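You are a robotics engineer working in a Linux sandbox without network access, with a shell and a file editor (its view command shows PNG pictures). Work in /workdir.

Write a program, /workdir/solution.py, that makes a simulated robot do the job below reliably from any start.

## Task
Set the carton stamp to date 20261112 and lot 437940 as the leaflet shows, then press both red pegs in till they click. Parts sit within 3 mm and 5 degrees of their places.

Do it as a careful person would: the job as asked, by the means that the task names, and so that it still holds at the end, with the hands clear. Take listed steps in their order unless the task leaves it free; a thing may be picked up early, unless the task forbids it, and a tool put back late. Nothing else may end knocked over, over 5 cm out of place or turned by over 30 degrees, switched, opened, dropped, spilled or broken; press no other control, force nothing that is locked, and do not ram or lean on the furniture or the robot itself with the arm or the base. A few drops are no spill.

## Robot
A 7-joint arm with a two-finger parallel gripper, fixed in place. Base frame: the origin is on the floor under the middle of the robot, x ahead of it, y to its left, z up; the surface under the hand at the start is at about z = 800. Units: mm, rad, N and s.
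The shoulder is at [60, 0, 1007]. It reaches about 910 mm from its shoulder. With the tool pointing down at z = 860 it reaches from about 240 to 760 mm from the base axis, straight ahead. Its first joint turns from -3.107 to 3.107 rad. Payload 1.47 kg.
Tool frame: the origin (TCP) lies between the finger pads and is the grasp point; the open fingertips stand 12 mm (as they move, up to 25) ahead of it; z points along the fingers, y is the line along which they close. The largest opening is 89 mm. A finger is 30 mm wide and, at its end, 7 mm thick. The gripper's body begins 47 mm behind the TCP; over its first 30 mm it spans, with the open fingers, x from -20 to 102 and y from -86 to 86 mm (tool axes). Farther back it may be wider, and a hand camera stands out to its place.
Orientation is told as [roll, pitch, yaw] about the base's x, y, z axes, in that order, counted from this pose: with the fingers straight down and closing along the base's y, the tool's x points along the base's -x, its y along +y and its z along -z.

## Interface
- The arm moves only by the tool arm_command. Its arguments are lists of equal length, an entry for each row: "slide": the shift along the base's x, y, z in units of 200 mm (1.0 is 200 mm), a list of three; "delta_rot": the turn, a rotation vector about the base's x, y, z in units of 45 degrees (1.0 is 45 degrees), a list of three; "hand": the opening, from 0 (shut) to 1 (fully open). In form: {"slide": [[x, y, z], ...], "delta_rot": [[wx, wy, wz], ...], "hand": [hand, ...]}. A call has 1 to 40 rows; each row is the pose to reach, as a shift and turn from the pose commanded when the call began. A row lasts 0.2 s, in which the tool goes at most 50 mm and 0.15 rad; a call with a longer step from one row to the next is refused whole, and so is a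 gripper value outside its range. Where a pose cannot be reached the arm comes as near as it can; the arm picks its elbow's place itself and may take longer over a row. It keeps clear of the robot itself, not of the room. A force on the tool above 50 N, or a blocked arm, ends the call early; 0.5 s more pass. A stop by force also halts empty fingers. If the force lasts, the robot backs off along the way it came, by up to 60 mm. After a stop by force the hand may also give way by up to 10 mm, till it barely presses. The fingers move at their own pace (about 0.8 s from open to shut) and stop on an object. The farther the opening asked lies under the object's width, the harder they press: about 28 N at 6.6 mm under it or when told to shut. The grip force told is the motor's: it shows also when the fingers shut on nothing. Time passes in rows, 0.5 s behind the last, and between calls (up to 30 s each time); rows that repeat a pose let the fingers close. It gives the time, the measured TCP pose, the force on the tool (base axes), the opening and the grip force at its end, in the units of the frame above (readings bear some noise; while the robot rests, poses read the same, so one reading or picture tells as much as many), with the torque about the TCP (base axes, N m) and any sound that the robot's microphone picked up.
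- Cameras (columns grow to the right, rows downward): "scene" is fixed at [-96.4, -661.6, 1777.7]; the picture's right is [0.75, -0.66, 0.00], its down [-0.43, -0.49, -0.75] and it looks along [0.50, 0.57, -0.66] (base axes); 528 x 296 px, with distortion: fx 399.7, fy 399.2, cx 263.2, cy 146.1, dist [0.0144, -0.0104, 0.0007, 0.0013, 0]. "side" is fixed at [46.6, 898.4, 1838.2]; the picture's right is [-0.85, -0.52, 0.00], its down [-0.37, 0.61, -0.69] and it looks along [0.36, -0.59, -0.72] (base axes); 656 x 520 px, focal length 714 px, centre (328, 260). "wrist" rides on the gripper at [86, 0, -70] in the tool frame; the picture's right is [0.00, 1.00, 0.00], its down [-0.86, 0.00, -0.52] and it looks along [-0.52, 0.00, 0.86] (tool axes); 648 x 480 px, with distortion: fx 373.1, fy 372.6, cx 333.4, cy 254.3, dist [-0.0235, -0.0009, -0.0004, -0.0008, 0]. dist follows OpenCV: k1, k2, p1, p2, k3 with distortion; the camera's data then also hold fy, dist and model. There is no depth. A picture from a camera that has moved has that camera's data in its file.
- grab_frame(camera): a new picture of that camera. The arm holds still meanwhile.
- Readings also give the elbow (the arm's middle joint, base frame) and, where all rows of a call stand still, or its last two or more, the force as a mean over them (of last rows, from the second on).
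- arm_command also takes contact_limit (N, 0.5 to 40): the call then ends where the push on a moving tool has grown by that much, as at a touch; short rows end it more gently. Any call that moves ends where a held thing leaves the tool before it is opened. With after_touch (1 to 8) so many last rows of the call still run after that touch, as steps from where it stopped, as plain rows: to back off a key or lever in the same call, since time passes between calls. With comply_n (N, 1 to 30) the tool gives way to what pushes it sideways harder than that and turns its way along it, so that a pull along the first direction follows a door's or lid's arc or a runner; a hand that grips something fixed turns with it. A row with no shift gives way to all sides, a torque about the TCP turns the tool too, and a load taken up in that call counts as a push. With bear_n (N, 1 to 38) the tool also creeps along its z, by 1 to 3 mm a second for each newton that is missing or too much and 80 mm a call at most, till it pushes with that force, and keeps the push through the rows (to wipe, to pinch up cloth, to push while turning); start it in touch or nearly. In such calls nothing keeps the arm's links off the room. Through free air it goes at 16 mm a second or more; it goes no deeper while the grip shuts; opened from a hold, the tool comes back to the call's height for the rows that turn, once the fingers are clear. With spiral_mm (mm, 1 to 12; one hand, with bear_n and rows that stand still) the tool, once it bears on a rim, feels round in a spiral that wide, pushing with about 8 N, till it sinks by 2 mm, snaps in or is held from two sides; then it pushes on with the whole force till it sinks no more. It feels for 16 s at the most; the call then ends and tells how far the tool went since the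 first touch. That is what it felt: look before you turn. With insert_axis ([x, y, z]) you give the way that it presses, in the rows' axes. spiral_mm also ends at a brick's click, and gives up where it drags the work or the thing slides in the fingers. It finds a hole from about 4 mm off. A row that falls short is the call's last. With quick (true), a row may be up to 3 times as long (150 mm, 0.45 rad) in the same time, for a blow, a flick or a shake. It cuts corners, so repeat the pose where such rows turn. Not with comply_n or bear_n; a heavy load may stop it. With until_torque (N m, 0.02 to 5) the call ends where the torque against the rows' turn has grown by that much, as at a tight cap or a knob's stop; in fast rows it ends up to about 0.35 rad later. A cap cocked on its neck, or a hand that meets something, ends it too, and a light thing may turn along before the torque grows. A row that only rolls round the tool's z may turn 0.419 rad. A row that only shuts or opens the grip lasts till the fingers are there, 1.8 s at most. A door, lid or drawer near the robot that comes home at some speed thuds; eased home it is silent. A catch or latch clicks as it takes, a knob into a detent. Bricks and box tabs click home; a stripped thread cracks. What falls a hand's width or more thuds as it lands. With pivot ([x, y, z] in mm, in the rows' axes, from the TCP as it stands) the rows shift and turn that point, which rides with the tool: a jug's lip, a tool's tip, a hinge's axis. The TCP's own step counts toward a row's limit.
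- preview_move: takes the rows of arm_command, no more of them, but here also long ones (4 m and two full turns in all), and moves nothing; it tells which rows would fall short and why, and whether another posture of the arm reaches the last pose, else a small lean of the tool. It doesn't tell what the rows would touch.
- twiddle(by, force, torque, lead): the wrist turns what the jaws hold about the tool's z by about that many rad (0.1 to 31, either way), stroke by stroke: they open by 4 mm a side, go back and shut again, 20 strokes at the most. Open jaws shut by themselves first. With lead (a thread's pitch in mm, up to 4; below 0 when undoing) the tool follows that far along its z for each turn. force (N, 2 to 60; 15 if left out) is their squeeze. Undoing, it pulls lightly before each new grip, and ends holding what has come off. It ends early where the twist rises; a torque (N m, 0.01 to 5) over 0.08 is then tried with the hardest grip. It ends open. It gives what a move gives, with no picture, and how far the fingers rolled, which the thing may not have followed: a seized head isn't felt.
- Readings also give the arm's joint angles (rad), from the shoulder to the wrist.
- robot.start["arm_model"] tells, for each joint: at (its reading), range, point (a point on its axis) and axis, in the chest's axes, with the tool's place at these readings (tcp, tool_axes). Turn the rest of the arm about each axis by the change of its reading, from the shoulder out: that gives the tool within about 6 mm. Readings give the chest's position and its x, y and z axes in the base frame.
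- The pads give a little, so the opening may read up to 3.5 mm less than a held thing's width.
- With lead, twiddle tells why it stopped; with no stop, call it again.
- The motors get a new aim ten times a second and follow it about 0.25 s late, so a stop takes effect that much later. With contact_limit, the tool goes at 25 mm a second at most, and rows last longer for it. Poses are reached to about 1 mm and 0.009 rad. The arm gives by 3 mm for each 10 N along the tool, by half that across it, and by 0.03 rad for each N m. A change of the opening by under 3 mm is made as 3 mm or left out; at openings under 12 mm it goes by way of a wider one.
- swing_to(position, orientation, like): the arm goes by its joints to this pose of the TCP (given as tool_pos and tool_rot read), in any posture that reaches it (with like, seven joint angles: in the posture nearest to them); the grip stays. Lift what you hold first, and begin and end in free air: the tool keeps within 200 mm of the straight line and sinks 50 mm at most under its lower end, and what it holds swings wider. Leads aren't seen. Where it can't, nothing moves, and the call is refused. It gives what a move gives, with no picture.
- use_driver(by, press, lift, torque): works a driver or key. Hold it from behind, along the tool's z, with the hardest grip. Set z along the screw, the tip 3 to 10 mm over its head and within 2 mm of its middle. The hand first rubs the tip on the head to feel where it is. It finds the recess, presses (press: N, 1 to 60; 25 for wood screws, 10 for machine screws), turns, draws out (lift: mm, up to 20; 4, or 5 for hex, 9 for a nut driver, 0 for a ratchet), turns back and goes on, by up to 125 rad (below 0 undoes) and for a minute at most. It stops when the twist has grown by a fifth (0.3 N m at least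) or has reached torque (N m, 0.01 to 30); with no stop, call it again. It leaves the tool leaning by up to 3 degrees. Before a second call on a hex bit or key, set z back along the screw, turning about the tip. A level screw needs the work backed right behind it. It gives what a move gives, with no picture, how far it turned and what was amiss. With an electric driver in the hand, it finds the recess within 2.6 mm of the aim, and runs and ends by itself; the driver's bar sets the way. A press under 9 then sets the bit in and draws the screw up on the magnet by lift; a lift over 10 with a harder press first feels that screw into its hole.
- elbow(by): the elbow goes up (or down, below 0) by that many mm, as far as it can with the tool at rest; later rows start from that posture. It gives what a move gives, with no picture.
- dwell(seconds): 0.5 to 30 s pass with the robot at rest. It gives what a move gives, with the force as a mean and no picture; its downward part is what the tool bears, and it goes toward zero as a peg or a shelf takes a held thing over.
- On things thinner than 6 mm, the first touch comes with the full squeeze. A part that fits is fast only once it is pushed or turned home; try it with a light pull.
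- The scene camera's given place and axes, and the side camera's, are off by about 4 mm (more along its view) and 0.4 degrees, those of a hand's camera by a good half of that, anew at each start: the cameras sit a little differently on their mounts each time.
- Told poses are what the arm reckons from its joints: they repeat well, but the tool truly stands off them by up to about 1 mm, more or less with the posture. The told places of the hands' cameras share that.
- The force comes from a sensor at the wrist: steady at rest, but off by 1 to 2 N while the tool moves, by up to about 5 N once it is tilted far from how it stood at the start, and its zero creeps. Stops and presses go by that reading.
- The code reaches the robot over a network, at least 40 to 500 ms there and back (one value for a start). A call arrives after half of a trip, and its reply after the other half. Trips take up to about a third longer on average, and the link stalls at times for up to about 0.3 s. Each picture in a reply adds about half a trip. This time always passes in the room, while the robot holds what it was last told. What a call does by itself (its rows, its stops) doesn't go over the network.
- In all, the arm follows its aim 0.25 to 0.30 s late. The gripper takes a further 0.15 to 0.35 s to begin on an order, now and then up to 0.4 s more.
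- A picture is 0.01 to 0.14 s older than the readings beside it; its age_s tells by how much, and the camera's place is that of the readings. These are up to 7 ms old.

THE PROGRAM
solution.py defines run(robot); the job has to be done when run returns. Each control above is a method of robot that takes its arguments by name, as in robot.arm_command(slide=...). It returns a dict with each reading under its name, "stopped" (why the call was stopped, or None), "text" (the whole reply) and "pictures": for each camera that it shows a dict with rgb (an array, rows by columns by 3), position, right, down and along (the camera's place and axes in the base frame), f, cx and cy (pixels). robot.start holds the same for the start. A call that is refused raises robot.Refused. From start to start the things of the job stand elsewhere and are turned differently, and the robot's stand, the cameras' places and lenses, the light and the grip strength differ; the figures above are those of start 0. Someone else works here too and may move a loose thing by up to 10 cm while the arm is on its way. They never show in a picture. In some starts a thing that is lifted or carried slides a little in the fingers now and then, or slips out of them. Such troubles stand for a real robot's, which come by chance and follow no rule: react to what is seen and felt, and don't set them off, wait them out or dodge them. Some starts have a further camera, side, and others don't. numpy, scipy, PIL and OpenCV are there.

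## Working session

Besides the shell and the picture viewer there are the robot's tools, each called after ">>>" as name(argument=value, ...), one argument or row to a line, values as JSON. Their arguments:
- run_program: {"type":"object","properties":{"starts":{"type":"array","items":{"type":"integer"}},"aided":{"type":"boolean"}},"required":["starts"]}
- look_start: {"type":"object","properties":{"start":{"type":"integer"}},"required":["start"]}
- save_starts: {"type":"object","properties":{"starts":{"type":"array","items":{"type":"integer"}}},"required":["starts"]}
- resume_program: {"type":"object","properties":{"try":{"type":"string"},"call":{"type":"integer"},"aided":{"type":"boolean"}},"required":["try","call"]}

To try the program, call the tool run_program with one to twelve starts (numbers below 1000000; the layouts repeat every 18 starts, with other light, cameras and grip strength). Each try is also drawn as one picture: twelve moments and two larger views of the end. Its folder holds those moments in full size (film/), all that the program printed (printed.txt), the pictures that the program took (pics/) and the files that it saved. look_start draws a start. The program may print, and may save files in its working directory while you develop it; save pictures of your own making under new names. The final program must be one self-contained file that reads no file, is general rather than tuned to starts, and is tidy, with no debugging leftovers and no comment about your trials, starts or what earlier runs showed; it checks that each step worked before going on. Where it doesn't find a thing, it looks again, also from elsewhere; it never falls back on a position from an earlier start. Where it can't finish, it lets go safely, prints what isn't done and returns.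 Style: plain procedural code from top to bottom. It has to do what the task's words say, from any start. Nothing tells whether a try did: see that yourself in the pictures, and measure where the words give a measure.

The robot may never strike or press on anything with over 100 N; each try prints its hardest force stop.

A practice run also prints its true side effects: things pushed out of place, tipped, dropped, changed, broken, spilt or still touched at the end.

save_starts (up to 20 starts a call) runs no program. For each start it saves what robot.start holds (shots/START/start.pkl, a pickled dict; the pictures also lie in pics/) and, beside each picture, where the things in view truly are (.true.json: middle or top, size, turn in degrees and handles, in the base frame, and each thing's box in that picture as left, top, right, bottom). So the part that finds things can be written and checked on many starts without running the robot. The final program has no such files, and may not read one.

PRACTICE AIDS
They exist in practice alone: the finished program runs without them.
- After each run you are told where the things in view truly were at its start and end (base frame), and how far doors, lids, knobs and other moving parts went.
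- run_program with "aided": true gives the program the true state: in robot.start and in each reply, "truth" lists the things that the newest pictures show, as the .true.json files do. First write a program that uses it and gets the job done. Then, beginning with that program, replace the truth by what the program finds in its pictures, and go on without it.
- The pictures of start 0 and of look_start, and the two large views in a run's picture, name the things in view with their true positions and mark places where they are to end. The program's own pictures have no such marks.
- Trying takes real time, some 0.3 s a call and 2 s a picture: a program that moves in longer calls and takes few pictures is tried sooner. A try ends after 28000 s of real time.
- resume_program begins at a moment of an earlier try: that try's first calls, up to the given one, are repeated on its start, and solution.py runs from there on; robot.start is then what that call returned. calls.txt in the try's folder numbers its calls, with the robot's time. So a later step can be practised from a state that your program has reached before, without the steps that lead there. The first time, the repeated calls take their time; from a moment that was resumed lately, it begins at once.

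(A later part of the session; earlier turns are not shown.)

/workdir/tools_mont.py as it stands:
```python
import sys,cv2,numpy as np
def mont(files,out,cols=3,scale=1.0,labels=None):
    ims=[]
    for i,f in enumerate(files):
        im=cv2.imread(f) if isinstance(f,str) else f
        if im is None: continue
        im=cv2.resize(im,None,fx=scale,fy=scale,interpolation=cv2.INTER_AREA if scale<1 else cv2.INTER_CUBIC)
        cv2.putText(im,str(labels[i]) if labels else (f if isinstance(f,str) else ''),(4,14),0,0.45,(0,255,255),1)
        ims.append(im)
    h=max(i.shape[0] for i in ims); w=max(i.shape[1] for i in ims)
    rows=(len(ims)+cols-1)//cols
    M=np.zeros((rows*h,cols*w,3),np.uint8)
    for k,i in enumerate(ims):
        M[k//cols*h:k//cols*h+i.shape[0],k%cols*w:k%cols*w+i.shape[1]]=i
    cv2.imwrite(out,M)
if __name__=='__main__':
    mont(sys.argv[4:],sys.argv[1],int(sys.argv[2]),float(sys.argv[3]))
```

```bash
    """Where some pockets are out of reach, slides the frame closer by its LOT block, as little as will do."""
    for attempt in range(4):
        if pockets_in_reach((0, 0, 0), pockets):
            return
        inward = pose(turn=(0, 0, bearing_of(world.frame.pose)))
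        shifts = [(inward @ pose(turn=(0, 0, angle)))[:3, 0] * -far for far in range(10, 130, 5) for angle in (0, 0.5, -0.5)]
        shifts = [shift * (1 + 8 / length(shift)) for shift in shifts if pockets_in_reach(shift, pockets)][:9]
        rim = np.array(along_rectangle(-126, 126, -63, 63, 3, 4))[:, :3]
        heights = height_map(world.frame)
        heights[heights == heights[tuple(to_cells(middle(world.frame))[::-1])]] = TABLE
        free = [shift for shift in shifts if clearance(pose(shift) @ world.frame.pose, rim, heights) > 0]
        grasps = usable_grasps(world.frame)
        if not shifts or not grasps:
            break
        shift = (free or shifts)[0]
        log('DRAG', shift.round(), len(free))  #D
        if take(world.frame, min(grasps, key=lambda grasp: grasp.cost)):
            start = world.tool
            follow([pose(shift) @ start], 3, contact_limit=30)
            log('dragged', (world.tool[:3, 3] - start[:3, 3]).round(1), world.reply['force'])  #D
            world.frame.pose = levelled(pose(world.tool[:3, 3] - start[:3, 3]) @ world.frame.pose)
            move_seated_parts()
            let_go()
            observe(views_of(middle(world.frame), 260, 2))
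    raise Stuck('the frame is out of reach')


def over_frame(part):
    return (abs(place(np.linalg.inv(world.frame.pose), [middle(part)])[0, :2]) < (122, 59)).all()


def clear_away(part):
    """Moves a part to a free place and rights it as far as one grasp can; False if it can't be taken."""
    plan = choose(part, usable_grasps(part), *resting_places(part))
    if plan and pick_up(part, plan.grasp):
        set_down(part, plan.target)
    return bool(plan)


def fill(pocket, kind, digit, open_pockets):
    """Gets the right part into one pocket, by way of the table where it lies badly."""
    for attempt in range(14):
        draw_frame_near(open_pockets)
        fallen = [part for part in loose_parts() if over_frame(part)]
        if fallen and not fallen[0].sure:
            examine(fallen[0])
            continue
        part = fallen[0] if fallen else find_part(kind, digit)
        part.failures += 0.1
        plan = None
        if (part.kind, part.digit) == (kind, digit) and lean(part.pose) < 0.7:
            targets = pocket_targets(part, pocket)
            grasps = [grasp for grasp in usable_grasps(part) if grasp.lengthwise]
            plan = choose(part, grasps, targets, [0] * len(targets), 0.15)
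        if plan:
            if pick_up(part, plan.grasp) and insert(part, pocket):
                return part
        elif not clear_away(part):
            log('BLOCKED', part.digit, middle(part).round())  #D
            part.failures += 1
            near = sorted([other for other in loose_parts() if other is not part and (other.digit or '?') not in SPARES
                           and length(middle(other) - middle(part)) < 120],
                          key=lambda other: length(middle(other) - middle(part)))
            if not near or not near[0].sure:
                examine((near or [part])[0])
            elif not any(clear_away(other) for other in near if other.sure):
                examine(part)
    raise Stuck(f'the {kind} {digit or ""} could not be set in')


def press_home(peg):
    """Pushes on the peg's knob with the shut fingers till it clicks."""
    leans = np.radians([0, -10, 10, -20, 20, -30, 30])
    pushes = [Record(pose=pose((0, 0, 40 + 6 * abs(np.sin(angle))), (0, 0, yaw)) @ pose(turn=(0, angle, 0)) @ DOWN
                     @ pose((0, 0, -fingertip(0))), width=-RELEASE, cost=0) for yaw in np.arange(0, 6.2, np.pi / 2)
              for angle in leans]
    for attempt in range(3):
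        for push in pushes:
            push.cost = 0.1 * length(turn_between(world.tool, peg.pose @ push.pose))
        plan = choose(peg, pushes, peg.pose[None], [0])
        if not plan:
            break
        set_opening(0)
        if not travel(raised(plan.target @ plan.grasp.pose, 30)):
            continue
        if not observe([look()]):
            continue
        tool = peg.pose @ plan.grasp.pose
        follow([raised(tool, 30), raised(tool, 6)], 12)
        rest = world.reply['force'][2]
        clicked = False
        for _ in range(22):
            note(world.robot.arm_command(slide=[[0, 0, -0.75 / 200], [0, 0, -1.5 / 200]], delta_rot=[[0, 0, 0]] * 2, hand=[0, 0]))
            clicked = 'click' in world.reply['text'].lower()
            log('press', (world.tool[:3, 3] - tool[:3, 3]).round(1), world.reply['force'], extra_text())  #D
            if clicked or world.reply['stopped'] or abs(world.reply['force'][2] - rest) > 42:
                break
        follow([raised(world.tool, 15), withdrawn(world.tool, world.tool[2, 3] + HOVER)], 15)
        if clicked:
            peg.seat = pose((peg.seat[0, 3], peg.seat[1, 3], SEAT)) @ pose(-peg.seat[:3, 3]) @ peg.seat
            move_seated_parts()
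            return
    raise Stuck('a peg did not click')


def unseated(parts):
    """Those of the parts that fresh pictures of the frame don't show in their pockets."""
    views = views_of(middle(world.frame), 250, 3)
    if not observe(views):
        views = views_of(middle(world.frame), 250, 3)
    wrong = []
    for part in parts:
        digit, turned, _ = face_reading(part, views) if part.digit else (None, False, 0)
        if turned or digit not in (None, part.digit) or not sits_in(part, part.pocket, views):
            wrong.append(part)
        move_seated_parts()
    return wrong


def retire():
    """Leaves nothing in the fingers and takes the hand up and away from the work."""
    if world.held:
        part = world.held
        try:
            set_down(part)
        except Stuck:
            follow([raised(world.tool, TABLE - middle(part)[2])], 3, contact_limit=4)
            let_go()
    follow([withdrawn(world.tool, TABLE + 200)])


def begin(robot):
    vars(world).update(robot=robot, frame=None, leaflet=None, furniture=[], parts=[], held=None, opening=89,
                       edges={}, hands={}, grasps={}, camera_error=np.eye(4), cream=np.array([0, 0.07]),
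                       templates=digit_templates(), random=np.random.default_rng(0))
    world.looks = 0  #D
    note(robot.start)
    read_arm_model(robot.start)
    world.mount = np.linalg.inv(world.tool) @ make_view(robot.start['pictures']['wrist']).pose


def run(robot):
    begin(robot)
    digits = {(DATE_ROW, index): digit for index, digit in enumerate(DATE)}
    digits.update({(LOT_ROW, index + 2): digit for index, digit in enumerate(LOT)})
    locks = [(DATE_ROW, 8), (LOT_ROW, 8)]
    done = {}
    try:
        survey()
        for check in range(3):
            for pocket, digit in digits.items():
                if pocket not in done:
                    done[pocket] = fill(pocket, 'block', digit, [key for key in [*digits, *locks] if key not in done])
            wrong = unseated(list(done.values()))
            if not wrong:
                break
            for part in wrong:
                log('UNSEATED', part.pocket)  #D
                del done[part.pocket]
                doubt(part, middle(part))
        else:
            raise Stuck('some blocks do not stay in their pockets')
        for pocket in locks:
            peg = fill(pocket, 'peg', None, [key for key in locks if key not in done])
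            press_home(peg)
            done[pocket] = peg
        for part in unseated(list(done.values())):
            del done[part.pocket]
    except (Stuck, robot.Refused) as problem:
        print('Stopped:', problem)
    retire()
    for row, index in [key for key in [*digits, *locks] if key not in done]:
        what = f'block {digits[row, index]}' if index < 8 else 'red peg'
        print(f"Not done: {what} in pocket {index + 1} of the {'date' if row == DATE_ROW else 'lot'} row.")
    if len(done) == len(digits) + len(locks):
        print(f'The stamp is set to date {DATE} and lot {LOT}, and both pegs have clicked.')
E
cat > src/dbg.py <<'E'


import builtins, time
_lines = []
def log(*a):
    line = f"{world.reply['clock']:.0f}s L{getattr(world, 'looks', 0)} " + ' '.join(str(x) for x in a)
    _lines.append(line)
    with open('trace.txt', 'a') as f: f.write(line + '\n')
def print(*a):
    if a[0] in ('find_frame', 'leaflet', 'carton', 'board', 'gone', 'identify'): log(*a)
    else: builtins.print(*a)
def extra_text():
    keys = ('clock', 'tool_', 'force', 'torque', 'grip_', 'grasp_', 'joint', 'elbow', 'chest')
    return [l for l in world.reply['text'].split('\n') if not l.startswith(keys)]
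E
sed -i "s/^SPARES = '58'/HOVER = 52.0\nRELEASE = 8.0\nPEG_TRAVEL = 7.0\nSPARES = '58'/" src/p1.py
cat > build.py <<'E'
import sys,re
s=''.join(open(f'/workdir/src/{f}.py').read() for f in ('p1','p2','p3'))
if 'final' in sys.argv: s=''.join(l for l in s.splitlines(True) if not l.rstrip().endswith('#D'))
else: s+=open('/workdir/src/dbg.py').read()
open('/workdir/solution.py','w').write(s); compile(s,'s','exec'); print(len(s.splitlines()),'lines')
E
python3 build.py
cat > src/t4.py <<'E'
exec(open('/workdir/src/off.py').read())
def log(*a): print(*a)
for r in map(int,sys.argv[1:]):
    st=pickle.load(open(f'shots/{r%18}/start.pkl','rb')); begin(Record(start=st))
    V,truth=load007(r); sv=[v for v in V if v.tag=='survey']; fv=[v for v in V if v.tag=='frame']
    import builtins; print=lambda *a:None
    world.frame=new_thing('frame',find_frame(sv)); balance_colours(sv); refine(world.frame,sv+fv,(5,5,0,0,0,0.03),(9,7,5,4,3,2,1.5),calibrate=True); find_furniture(sv); notice(sv+fv)
    for tag in sorted({v.tag for v in V if v.tag[:4]=='part'}):
        t=truth[int(tag[4:])]; p=min(world.parts,key=lambda p:length(middle(p)-t['centre'])); identify(p,[v for v in V if v.tag==tag])
    feet = [middle(part) for part in world.parts if part.known] + list(place(world.frame.pose, corners(SHAPES['frame'][0])))
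    world.worktop = cv2.convexHull(np.float32(feet)[:, :2].copy())
    print=builtins.print; o=[]; t0=time.time()
    pk=[(DATE_ROW,i) for i in range(9)]+[(LOT_ROW,i) for i in range(2,9)]
    reach=pockets_in_reach((0,0,0),pk)
    if not reach: world.frame.pose=pose((-33,0,0))@world.frame.pose; print('drag',pockets_in_reach((0,0,0),pk),len(usable_grasps(world.frame)))
    D=lambda T:round(np.degrees(lean(T@DOWN)))
    for p in world.parts:
        if not p.known or (p.digit or '?') in SPARES: continue
        G=usable_grasps(p); plan=None
        if lean(p.pose)<.7: plan=choose(p,[g for g in G if g.lengthwise],pocket_targets(p,(DATE_ROW,3)),[0],.15)
        if plan: o.append(f'{p.digit}:{D(p.pose@plan.grasp.pose)}/{D(plan.target@plan.grasp.pose)}/{plan.grasp.opening:.0f}')
        else:
            plan=choose(p,G,*resting_places(p))
            o.append(f'[{p.digit or p.kind} r{length(middle(p)[:2]-[60,0]):.0f} n{len(G)} '+(f'{D(p.pose@plan.grasp.pose)}/{D(plan.target@plan.grasp.pose)}/{plan.grasp.opening:.0f} to {np.degrees(lean(plan.target)):.0f}]' if plan else 'NONE]'))
    print(r,' '.join(o),round(time.time()-t0,1),[round(p.share,2) for p in world.parts if p.known and not p.sure], len(viewpoints(middle(world.frame),235,4)))
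E
python3 src/t4.py 36 37 38 41 45 47 48 49 50 53
```

```text
1505 lines
36 2:1/0/41 0:11/10/41 0:2/0/41 2:41/40/37 2:21/20/41 7:1/0/41 9:1/0/41 3:1/0/41 4:0/0/41 1:0/0/41 1:1/0/41 6:1/0/41 4:0/0/41 1:2/0/37 [peg r513 n57 29/60/41 to 0] 4.7 [] 4
37 7:0/0/41 0:0/0/41 3:0/0/41 2:1/0/41 2:30/30/35 1:30/30/41 6:21/20/41 1:1/0/41 4:0/0/41 9:1/0/41 2:1/0/41 4:1/0/41 1:1/0/41 0:0/0/41 [peg r364 n155 61/30/41 to 0] 4.7 [] 4
38 2:1/0/41 2:1/0/41 [1 r782 n166 20/20/33 to 0] 3:0/0/41 2:11/10/41 [1 r781 n53 21/20/33 to 0] 6:0/0/41 4:1/0/41 0:0/0/41 1:21/20/41 9:1/0/41 7:1/0/41 4:2/0/41 0:0/0/41 [peg r456 n102 2/0/41 to 90] 5.1 [] 4
41 2:1/0/41 1:1/0/41 0:1/0/41 2:30/30/41 [4 r794 n104 20/20/33 to 0] 6:1/0/41 9:1/0/41 7:1/0/41 4:1/0/41 1:1/0/41 3:0/0/41 2:1/0/41 0:0/0/41 1:1/0/41 [peg r466 n128 62/30/41 to 0] 4.6 [] 4
45 9:0/0/41 0:1/0/41 1:2/0/41 0:31/30/41 2:1/0/41 [4 r855 n48 40/40/33 to 0] 6:1/0/41 2:1/0/41 2:0/0/41 1:0/0/41 7:1/0/41 4:2/0/41 1:2/0/41 [peg r435 n60 2/0/41 to 90] [3 r649 n203 31/60/41 to 0] 5.1 [np.float64(0.49), np.float64(0.62)] 4
47 7:0/0/41 0:22/20/41 2:1/0/41 1:0/0/41 1:31/30/41 3:12/10/41 6:1/0/41 4:1/0/41 4:1/0/41 2:1/0/41 9:1/0/41 2:1/0/41 1:1/0/41 [0 r651 n303 49/40/33 to 0] [peg r441 n166 60/30/41 to 0] 5.2 [] 4
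drag True 318
48 [3 r760 n61 11/10/33 to 0] [2 r711 n243 10/10/41 to 0] 1:9/10/41 6:1/0/41 0:0/0/41 1:31/30/41 0:1/0/41 2:0/0/41 9:1/0/41 4:1/0/41 4:1/0/41 [7 r789 n78 20/20/33 to 0] 1:10/10/41 [peg r483 n94 1/0/41 to 90] [block r707 n88 8/10/41 to 90] 5.4 [] 4
49 9:0/0/41 0:0/0/41 0:1/0/41 2:1/0/41 1:0/0/41 4:50/50/41 7:0/0/41 1:0/0/41 1:1/0/41 3:1/0/41 6:21/20/41 2:21/0/37 4:1/0/41 [2 r717 n57 11/10/33 to 0] [peg r739 n26 11/10/41 to 90] 5.0 [] 4
50 4:0/0/41 2:3/0/41 1:1/0/41 0:1/0/41 1:11/10/41 7:1/0/41 0:0/0/41 9:1/0/41 2:1/0/41 4:0/0/41 3:1/0/41 6:2/0/41 [peg r466 n62 28/60/41 to 0] [block r592 n22 2/0/35 to 90] [block r533 n68 3/0/41 to 90] 5.1 [] 4
53 0:11/10/41 2:1/0/41 [1 r846 n26 40/40/33 to 0] 1:20/20/41 2:1/0/41 9:1/0/41 6:1/0/41 4:0/0/41 4:11/10/41 3:2/0/41 0:1/0/41 1:1/0/41 7:10/10/41 2:2/0/41 [peg r474 n72 29/60/41 to 0] 4.5 [] 4
```

```bash
cd /workdir && wc -l src/p?.py src/dbg.py solution.py && grep -h "^def " src/p?.py | sed 's/(.*//' | sort | uniq -d
```

```text
   667 src/p1.py
   307 src/p2.py
   517 src/p3.py
    14 src/dbg.py
  1505 solution.py
  3010 total
```

>>> run_program(
  starts=[0,3],
)

```text
start 0: the program ran to its end; ended at 280 s after 151 calls; force stops 0; side effects: none; picture: runs/009_start0/film.png
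truly, at the start (base frame, mm): brass stamp frame middle [627.0, 40.0, 817.0], turned -90.0 degrees; number two type block middle [761.0, 261.0, 815.0], turned 150.0 degrees; number zero type block middle [570.0, 471.0, 815.0], turned -156.0 degrees; number two type block middle [719.0, 455.0, 815.0], turned 165.0 degrees; number six type block middle [487.0, -70.0, 815.0], turned -88.0 degrees; number one type block middle [761.0, 92.0, 815.0], turned 175.0 degrees; number one type block middle [490.0, 149.0, 815.0], turned -5.0 degrees; number one type block middle [719.0, 127.0, 815.0], turned 171.0 degrees; number two type block middle [390.0, 100.0, 815.0], turned 159.0 degrees; number four type block middle [427.0, -76.0, 815.0], turned 10.0 degrees; number three type block middle [426.0, 27.0, 815.0], turned -67.0 degrees; number seven type block middle [455.0, -268.0, 815.0], turned 6.0 degrees; number nine type block middle [500.0, -222.0, 815.0], turned 113.0 degrees; number four type block middle [537.0, -6.0, 815.0], turned -9.0 degrees; number zero type block middle [671.0, 408.0, 815.0], turned 165.0 degrees; red locking peg middle [470.0, 316.0, 810.0], turned -130.0 degrees
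truly, at the end (base frame, mm): brass stamp frame middle [627.0, 40.0, 817.0], turned -90.0 degrees; number two type block middle [558.0, 441.0, 815.0], turned -90.0 degrees; number zero type block middle [570.0, 473.0, 815.0], turned -157.0 degrees; number two type block middle [719.0, 455.0, 815.0], turned 165.0 degrees; number six type block middle [487.0, -70.0, 815.0], turned -88.0 degrees; number one type block middle [761.0, 92.0, 815.0], turned 175.0 degrees; number one type block middle [490.0, 149.0, 815.0], turned -5.0 degrees; number one type block middle [719.0, 127.0, 815.0], turned 171.0 degrees; number two type block middle [410.0, 113.0, 815.0], turned -90.0 degrees; number four type block middle [427.0, -76.0, 815.0], turned 10.0 degrees; number three type block middle [426.0, 27.0, 815.0], turned -67.0 degrees; number seven type block middle [455.0, -268.0, 815.0], turned 6.0 degrees; number nine type block middle [500.0, -222.0, 815.0], turned 113.0 degrees; number four type block middle [537.0, -6.0, 815.0], turned -9.0 degrees; number zero type block middle [559.0, 414.0, 815.0], turned -90.0 degrees; red locking peg middle [470.0, 316.0, 810.0], turned -130.0 degrees
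Stopped: no free place was found to put a part down
Not done: block 0 in pocket 2 of the date row.
Not done: block 2 in pocket 3 of the date row.
Not done: block 6 in pocket 4 of the date row.
Not done: block 1 in pocket 5 of the date row.
Not done: block 1 in pocket 6 of the date row.
Not done: block 1 in pocket 7 of the date row.
Not done: block 2 in pocket 8 of the date row.
Not done: block 4 in pocket 3 of the lot row.
Not done: block 3 in pocket 4 of the lot row.
Not done: block 7 in pocket 5 of the lot row.
Not done: block 9 in pocket 6 of the lot row.
Not done: block 4 in pocket 7 of the lot row.
Not done: block 0 in pocket 8 of the lot row.
Not done: red peg in pocket 9 of the date row.
Not done: red peg in pocket 9 of the lot row.

start 3: the program ran to its end; ended at 432 s after 304 calls; force stops 1, the hardest at 50 N; side effects: none; picture: runs/009_start3/film.png
truly, at the start (base frame, mm): brass stamp frame middle [637.0, 116.0, 817.0], turned -88.0 degrees; number two type block middle [734.0, 4.0, 815.0], turned 19.0 degrees; number zero type block middle [610.0, 479.0, 815.0], turned 11.0 degrees; number two type block middle [354.0, 292.0, 815.0], turned -91.0 degrees; number six type block middle [519.0, -139.0, 815.0], turned 79.0 degrees; number one type block middle [762.0, 140.0, 815.0], turned -103.0 degrees; number one type block middle [485.0, 219.0, 815.0], turned -6.0 degrees; number one type block middle [492.0, 78.0, 815.0], turned -52.0 degrees; number two type block middle [765.0, 194.0, 815.0], turned 120.0 degrees; number four type block middle [715.0, -217.0, 821.0], turned 66.0 degrees; number three type block middle [483.0, 328.0, 815.0], turned -34.0 degrees; number seven type block middle [422.0, -175.0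, 815.0], turned 85.0 degrees; number nine type block middle [590.0, -64.0, 815.0], turned -89.0 degrees; number four type block middle [524.0, -19.0, 815.0], turned 41.0 degrees; number zero type block middle [790.0, 407.0, 815.0], turned 41.0 degrees; red locking peg middle [449.0, -13.0, 810.0], turned -6.0 degrees
truly, at the end (base frame, mm): brass stamp frame middle [637.0, 116.0, 817.0], turned -88.0 degrees; number two type block middle [530.0, 137.0, 815.0], turned -90.0 degrees; number zero type block middle [666.0, 188.0, 820.0], turned -89.0 degrees; number two type block middle [411.0, 258.0, 815.0], turned -90.0 degrees; number six type block middle [519.0, -139.0, 815.0], turned 79.0 degrees; number one type block middle [762.0, 140.0, 815.0], turned -103.0 degrees; number one type block middle [485.0, 219.0, 815.0], turned -6.0 degrees; number one type block middle [492.0, 78.0, 815.0], turned -52.0 degrees; number two type block middle [500.0, -74.0, 815.0], turned -90.0 degrees; number four type block middle [715.0, -217.0, 821.0], turned 66.0 degrees; number three type block middle [483.0, 328.0, 815.0], turned -34.0 degrees; number seven type block middle [422.0, -175.0, 815.0], turned 85.0 degrees; number nine type block middle [590.0, -64.0, 815.0], turned -89.0 degrees; number four type block middle [524.0, -19.0, 815.0], turned 41.0 degrees; number zero type block middle [500.0, -94.0, 815.0], turned -89.0 degrees; red locking peg middle [449.0, -13.0, 810.0], turned -6.0 degrees
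Stopped: no free place was found to put a part down
Not done: block 2 in pocket 3 of the date row.
Not done: block 6 in pocket 4 of the date row.
Not done: block 1 in pocket 5 of the date row.
Not done: block 1 in pocket 6 of the date row.
Not done: block 1 in pocket 7 of the date row.
Not done: block 2 in pocket 8 of the date row.
Not done: block 4 in pocket 3 of the lot row.
Not done: block 3 in pocket 4 of the lot row.
Not done: block 7 in pocket 5 of the lot row.
Not done: block 9 in pocket 6 of the lot row.
Not done: block 4 in pocket 7 of the lot row.
Not done: block 0 in pocket 8 of the lot row.
Not done: red peg in pocket 9 of the date row.
Not done: red peg in pocket 9 of the lot row.
```

```bash
cd /workdir && ls runs/009_start0 && head -60 runs/009_start0/trace.txt | cut -c1-200; echo; head -50 runs/009_start3/trace.txt | cut -c1-200
```

```text
calls.txt
film
film.png
pics
printed.txt
solution.py
trace.txt
0s L0 find_frame [627.  43.] 3.05 2
28s L9 find_frame [628.  37.] 7.46 9
28s L9 leaflet [821. 140.] 3.64
28s L9 carton [651. 557.] 1.71
28s L9 board [632. 290.] 4.58
28s L9 board [ 631. -211.] 3.53
47s L13 frame [627.4  40. ] 0.74 [0.9 2.2 2.9] [0.07 0.15]
47s L13 parts 6 4 3 0 0 2 1 1 2 5 9 7 4 5 1 8 2 8 peg? peg? block? block? block? block? block? block? block?
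54s L14 take 2 0.72 [-0.5  0.2  0. ] z 799.4 lean 1 open 41
67s L15 grip 0.61 45 [-1.5 -0.3  3.4] [ 0.  -0.6 -0.1]
67s L15 frame 0.64 [ 0.2 -0.3 -0.3]
72s L15 SHORT stopped in row 7: the force on the tool changed by as much as was asked; the commanded pose now lies on the row's line, as far along as the tool got [ 0.3 -1.5 10.5] [-1.0, -0.8, 0.2] [0
72s L15 in (30.5, 0) [ 0.3 -1.5  9. ] [-1.0, -0.8, 0.2] stopped in row 7: the force on the tool changed by as much as was asked; the commanded pose now lies on the row's line, as far along as the tool
75s L16 grip 0.62 45 [-0.4 -0.   0.3] [0.  3.6 0.1]
75s L16 frame 0.63 [-0.1 -0.1 -0.1]
81s L16 SHORT stopped in row 8: the force on the tool changed by as much as was asked; the commanded pose now lies on the row's line, as far along as the tool got [ 0.2 -1.2 10.2] [-0.3, -1.2, 0.3] [0
81s L16 in (30.5, 0) [ 0.2 -1.2  8.7] [-0.3, -1.2, 0.3] stopped in row 8: the force on the tool changed by as much as was asked; the commanded pose now lies on the row's line, as far along as the tool
84s L17 grip 0.58 45 [ 0.  0. -0.] [-0.  -0.1  0.1]
84s L17 frame 0.66 [ 0.  -0.1 -0.3]
90s L17 SHORT stopped in row 8: the force on the tool changed by as much as was asked; the commanded pose now lies on the row's line, as far along as the tool got [ 0.9 -1.4 10.5] [-0.7, -0.4, 0.0] [0
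90s L17 in (30.5, 0) [ 0.9 -1.4  9. ] [-0.7, -0.4, 0.0] stopped in row 8: the force on the tool changed by as much as was asked; the commanded pose now lies on the row's line, as far along as the tool
93s L18 grip 0.61 1 [-0.  0. -0.] [-0.  -0.1  0. ]
93s L18 frame 0.71 [ 0.2  0.2 -0.1]
100s L18 SHORT None [ 0.8 -1.2 10.7] [-6.0, -3.5, 14.4] [0.164, 0.602, 0.096, 1.527, -0.113, 1.025, -1.272]
100s L18 in (30.5, 0) [ 0.8 -1.2  9.2] [-6.0, -3.5, 14.4] None lean 3 []
102s L18 SHORT None [ -1.2   1.  -10.7] [-0.2, 0.2, -0.4] [0.169, 0.579, 0.099, 1.477, -0.11, 1.115, -1.265]
103s L19 grip 0.61 1 [0. 0. 0.] [-0.  0.  0.]
103s L19 frame 0.69 [ 0.1 -0.1 -0.2]
108s L19 SHORT None [ 0.4 -1.2 10.3] [-10.2, -3.8, 17.2] [0.161, 0.602, 0.101, 1.527, -0.119, 1.025, -1.269]
108s L19 in (30.5, 0) [ 0.4 -1.2  8.8] [-10.2, -3.8, 17.2] None lean 3 []
110s L19 SHORT None [ -0.1   1.6 -10.1] [-0.3, 0.1, -0.8] [0.168, 0.579, 0.106, 1.477, -0.119, 1.108, -1.265]
114s L20 grip 0.54 45 [-0.4  0.   2.9] [-0.   0.5  0. ]
119s L20 down [-0.   0.2 -1.5] [-0.1, 0.1, -0.5] lean 3 0
126s L21 take 2 0.93 [ 0.2 -0.   0. ] z 799.9 lean 22 open 41
145s L22 grip 0.56 45 [-1.6  0.3  0.9] [ 0.2  1.7 -0.1]
145s L22 frame 0.69 [-0.6 -0.3  0.6]
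152s L22 SHORT stopped in row 8: the force on the tool changed by as much as was asked; the commanded pose now lies on the row's line, as far along as the tool got [-0.1  2.  11.4] [-0.6, 1.0, 0.5] [0
152s L22 in (30.5, 0) [-0.1  2.   9.9] [-0.6, 1.0, 0.5] stopped in row 8: the force on the tool changed by as much as was asked; the commanded pose now lies on the row's line, as far along as the tool
156s L23 grip 0.56 45 [ 0.2  0.  -0. ] [ 0.1  0.8 -0.1]
156s L23 frame 0.65 [ 0.1 -0.   0.9]
164s L23 SHORT stopped in row 8: the force on the tool changed by as much as was asked; the commanded pose now lies on the row's line, as far along as the tool got [ 0.6  1.7 10.9] [-0.6, 1.6, 0.8] [0
164s L23 in (30.5, 0) [0.6 1.7 9.4] [-0.6, 1.6, 0.8] stopped in row 8: the force on the tool changed by as much as was asked; the commanded pose now lies on the row's line, as far along as the tool go
167s L24 grip 0.57 45 [ 0.1 -0.  -0.1] [0.1 0.1 0. ]
167s L24 frame 0.69 [-0.3  0.1  0.7]
172s L24 in (30.5, 0) [0.  1.9 0.3] [1.5, 3.3, 1.2] None lean 23 []
176s L25 sits 0.71 [-0.5  0.7 -0.2] 0.9
179s L26 take 0 0.72 [-0.  0.  0.] z 799.9 lean 11 open 41
194s L27 grip 0.57 45 [-1.1 -0.2  0.7] [-0.2  0.5 -0.1]
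194s L27 frame 0.74 [ 0.9  0.  -0.5]
200s L27 SHORT stopped in row 8: the force on the tool changed by as much as was asked; the commanded pose now lies on the row's line, as far along as the tool got [ 0.  -0.2  8.8] [-0.3, -0.1, 0.5] [
200s L27 in (30.5, 1) [ 0.  -0.2  7.3] [-0.3, -0.1, 0.5] stopped in row 8: the force on the tool changed by as much as was asked; the commanded pose now lies on the row's line, as far along as the too
203s L28 grip 0.62 1 [-0.2 -0.1  0.6] [-0.   1.4 -0.1]
203s L28 frame 0.72 [-0.1 -0.  -0.2]
210s L28 SHORT None [ 0.  -0.3  8. ] [-4.3, -2.0, 10.7] [-0.188, 0.599, 0.401, 1.607, -0.094, 0.955, -1.365]
210s L28 in (30.5, 1) [ 0.  -0.3  6.5] [-4.3, -2.0, 10.7] None lean 8 []
212s L28 SHORT None [-0.6 -0.  -7.3] [0.3, 0.0, -0.5] [-0.187, 0.559, 0.408, 1.566, -0.087, 1.042, -1.356]
213s L29 grip 0.62 1 [-0.3  0.   0.1] [-0.1 -0.5 -0. ]
213s L29 frame 0.7 [-0.   0.1 -0.4]
218s L29 SHORT None [ 0.1 -0.8  7.8] [-4.5, -2.3, 10.7] [-0.195, 0.597, 0.405, 1.613, -0.084, 0.948, -1.377]
218s L29 in (30.5, 1) [ 0.1 -0.8  6.3] [-4.5, -2.3, 10.7] None lean 9 []

0s L0 find_frame [636. 110.] 3.22 2
23s L9 find_frame [634. 115.] 6.82 9
23s L9 leaflet [823.  20.] 4.02
23s L9 carton [652. 602.] 2.05
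23s L9 board [630. 337.] 5.18
23s L9 board [ 674. -192.] 5.04
38s L13 frame [637.5 115.4] 0.74 [-3.1 -0.6 -1.5] [0.01 0.05]
38s L13 parts 7 1 4 2 0 2 0 6 5 1? 4 5 9? 2? 8 8 1 3 peg? peg? block? block? block? block? block?
45s L14 take 2 0.74 [ 0.6 -0.9  0. ] z 800.6 lean 31 open 41
61s L15 grip 0.74 1 [-0.3 -0.  -0.1] [-0.2  0.8  0.1]
61s L15 frame 0.64 [ 0.2 -0.4  1. ]
65s L15 in (30.5, 0) [-0.4  1.5 -0.5] [2.0, 2.4, 1.9] None lean 31 []
68s L16 sits 0.8 [-0.1  0.8  0.2] 1.6
71s L17 take 0 0.81 [ 0.  -0.1  0. ] z 799.8 lean 31 open 41
82s L18 grip 0.69 1 [-0.8  0.2  0.5] [-0.3  0.9  0.2]
82s L18 frame 0.71 [0.5 0.9 0.6]
86s L18 SHORT stopped in row 7: the force on the tool changed by as much as was asked; the commanded pose now lies on the row's line, as far along as the tool got [ 0.2  0.1 13.1] [-0.4, 0.1, 0.7] [0.
86s L18 in (30.5, 1) [ 0.2  0.1 11.6] [-0.4, 0.1, 0.7] stopped in row 7: the force on the tool changed by as much as was asked; the commanded pose now lies on the row's line, as far along as the tool 
89s L19 grip 0.73 1 [-0.4 -0.   0.6] [-0.1  0.1  0.2]
89s L19 frame 0.72 [-0.1  0.3  0.7]
93s L19 SHORT stopped in row 8: the force on the tool changed by as much as was asked; the commanded pose now lies on the row's line, as far along as the tool got [ 0.5  0.3 11.9] [-0.2, -0.4, 1.1] [0
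93s L19 in (30.5, 1) [ 0.5  0.3 10.4] [-0.2, -0.4, 1.1] stopped in row 8: the force on the tool changed by as much as was asked; the commanded pose now lies on the row's line, as far along as the tool
96s L20 grip 0.75 1 [-0.2  0.   0.2] [-0.  -0.   0.2]
96s L20 frame 0.72 [-0.1 -0.   0.3]
100s L20 SHORT stopped in row 8: the force on the tool changed by as much as was asked; the commanded pose now lies on the row's line, as far along as the tool got [ 0.3  0.4 11.8] [-0.5, -0.3, 1.6] [
100s L20 in (30.5, 1) [ 0.3  0.4 10.3] [-0.5, -0.3, 1.6] stopped in row 8: the force on the tool changed by as much as was asked; the commanded pose now lies on the row's line, as far along as the too
103s L21 grip 0.76 1 [-0.   0.1  0.1] [-0.2  0.   0.1]
103s L21 frame 0.69 [-0.1 -0.   0.5]
107s L21 SHORT None [ 0.6  0.  11.9] [-5.7, -1.5, 18.5] [0.819, 0.963, -0.613, 1.087, 0.016, 1.367, 1.916]
107s L21 in (30.5, 1) [ 0.6  0.  10.4] [-5.7, -1.5, 18.5] None lean 29 []
109s L21 SHORT None [ -0.3  -0.1 -11.3] [0.1, -0.2, 0.0] [0.806, 0.949, -0.613, 1.033, 0.009, 1.44, 1.895]
110s L22 grip 0.72 1 [-0.  -0.   0.1] [-0.1 -0.   0.1]
110s L22 frame 0.69 [0.  0.  0.6]
114s L22 SHORT None [ 0.4  0.2 11.3] [-4.8, -2.0, 16.6] [0.813, 0.965, -0.606, 1.082, 0.01, 1.37, 1.918]
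114s L22 in (30.5, 1) [0.4 0.2 9.8] [-4.8, -2.0, 16.6] None lean 29 []
116s L22 SHORT None [ -0.7  -0.7 -11.2] [0.0, -0.4, -0.1] [0.819, 0.929, -0.613, 1.072, -0.003, 1.41, 1.899]
118s L23 grip 0.7 1 [-0.1  0.   0. ] [-0.1  0.1  0. ]
120s L23 SHORT stopped in row 4: the force on the tool passed its limit at 50 N (the readings are from after the stop); the commanded pose is now the measured one [ 0.5 -0.6  2.5] [0.1, -0.4, 0.8] [1.
121s L23 SHORT stopped in row 3: the force on the tool changed by as much as was asked; the commanded pose now lies on the row's line, as far along as the tool got [ 0.2 -0.4 12.5] [-0.3, -0.1, 0.8] [
121s L23 down [ 0.2 -0.4 10.5] [-0.3, -0.1, 0.8] lean 29 0
127s L24 take 0 0.85 [-0.1  0.2  0. ] z 800.1 lean 10 open 41
139s L25 grip 0.61 45 [-1.1  0.3  0.9] [ 0.  10.3  0.2]
139s L25 frame 0.64 [0.3 0.3 0.9]
144s L25 SHORT stopped in row 7: the force on the tool changed by as much as was asked; the commanded pose now lies on the row's line, as far along as the tool got [ 0.6 -1.4  4.2] [0.7, -1.9, 0.2] [0
144s L25 in (30.5, 1) [ 0.6 -1.4  2.7] [0.7, -1.9, 0.2] stopped in row 7: the force on the tool changed by as much as was asked; the commanded pose now lies on the row's line, as far along as the tool
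148s L26 sits 0.83 [-0.4  0.6 -0.3] 1.8
150s L27 take 2 0.86 [0.1 0.  0. ] z 800.8 lean 2 open 41
160s L28 grip 0.66 45 [-3.2  0.3  3.4] [-0.1  3.3  0.2]
160s L28 frame 0.7 [-0.1 -0.8  0.9]
166s L28 SHORT stopped in row 7: the force on the tool changed by as much as was asked; the commanded pose now lies on the row's line, as far along as the tool got [ 0.3  0.2 11.5] [0.3, -0.1, 0.4] [0
```

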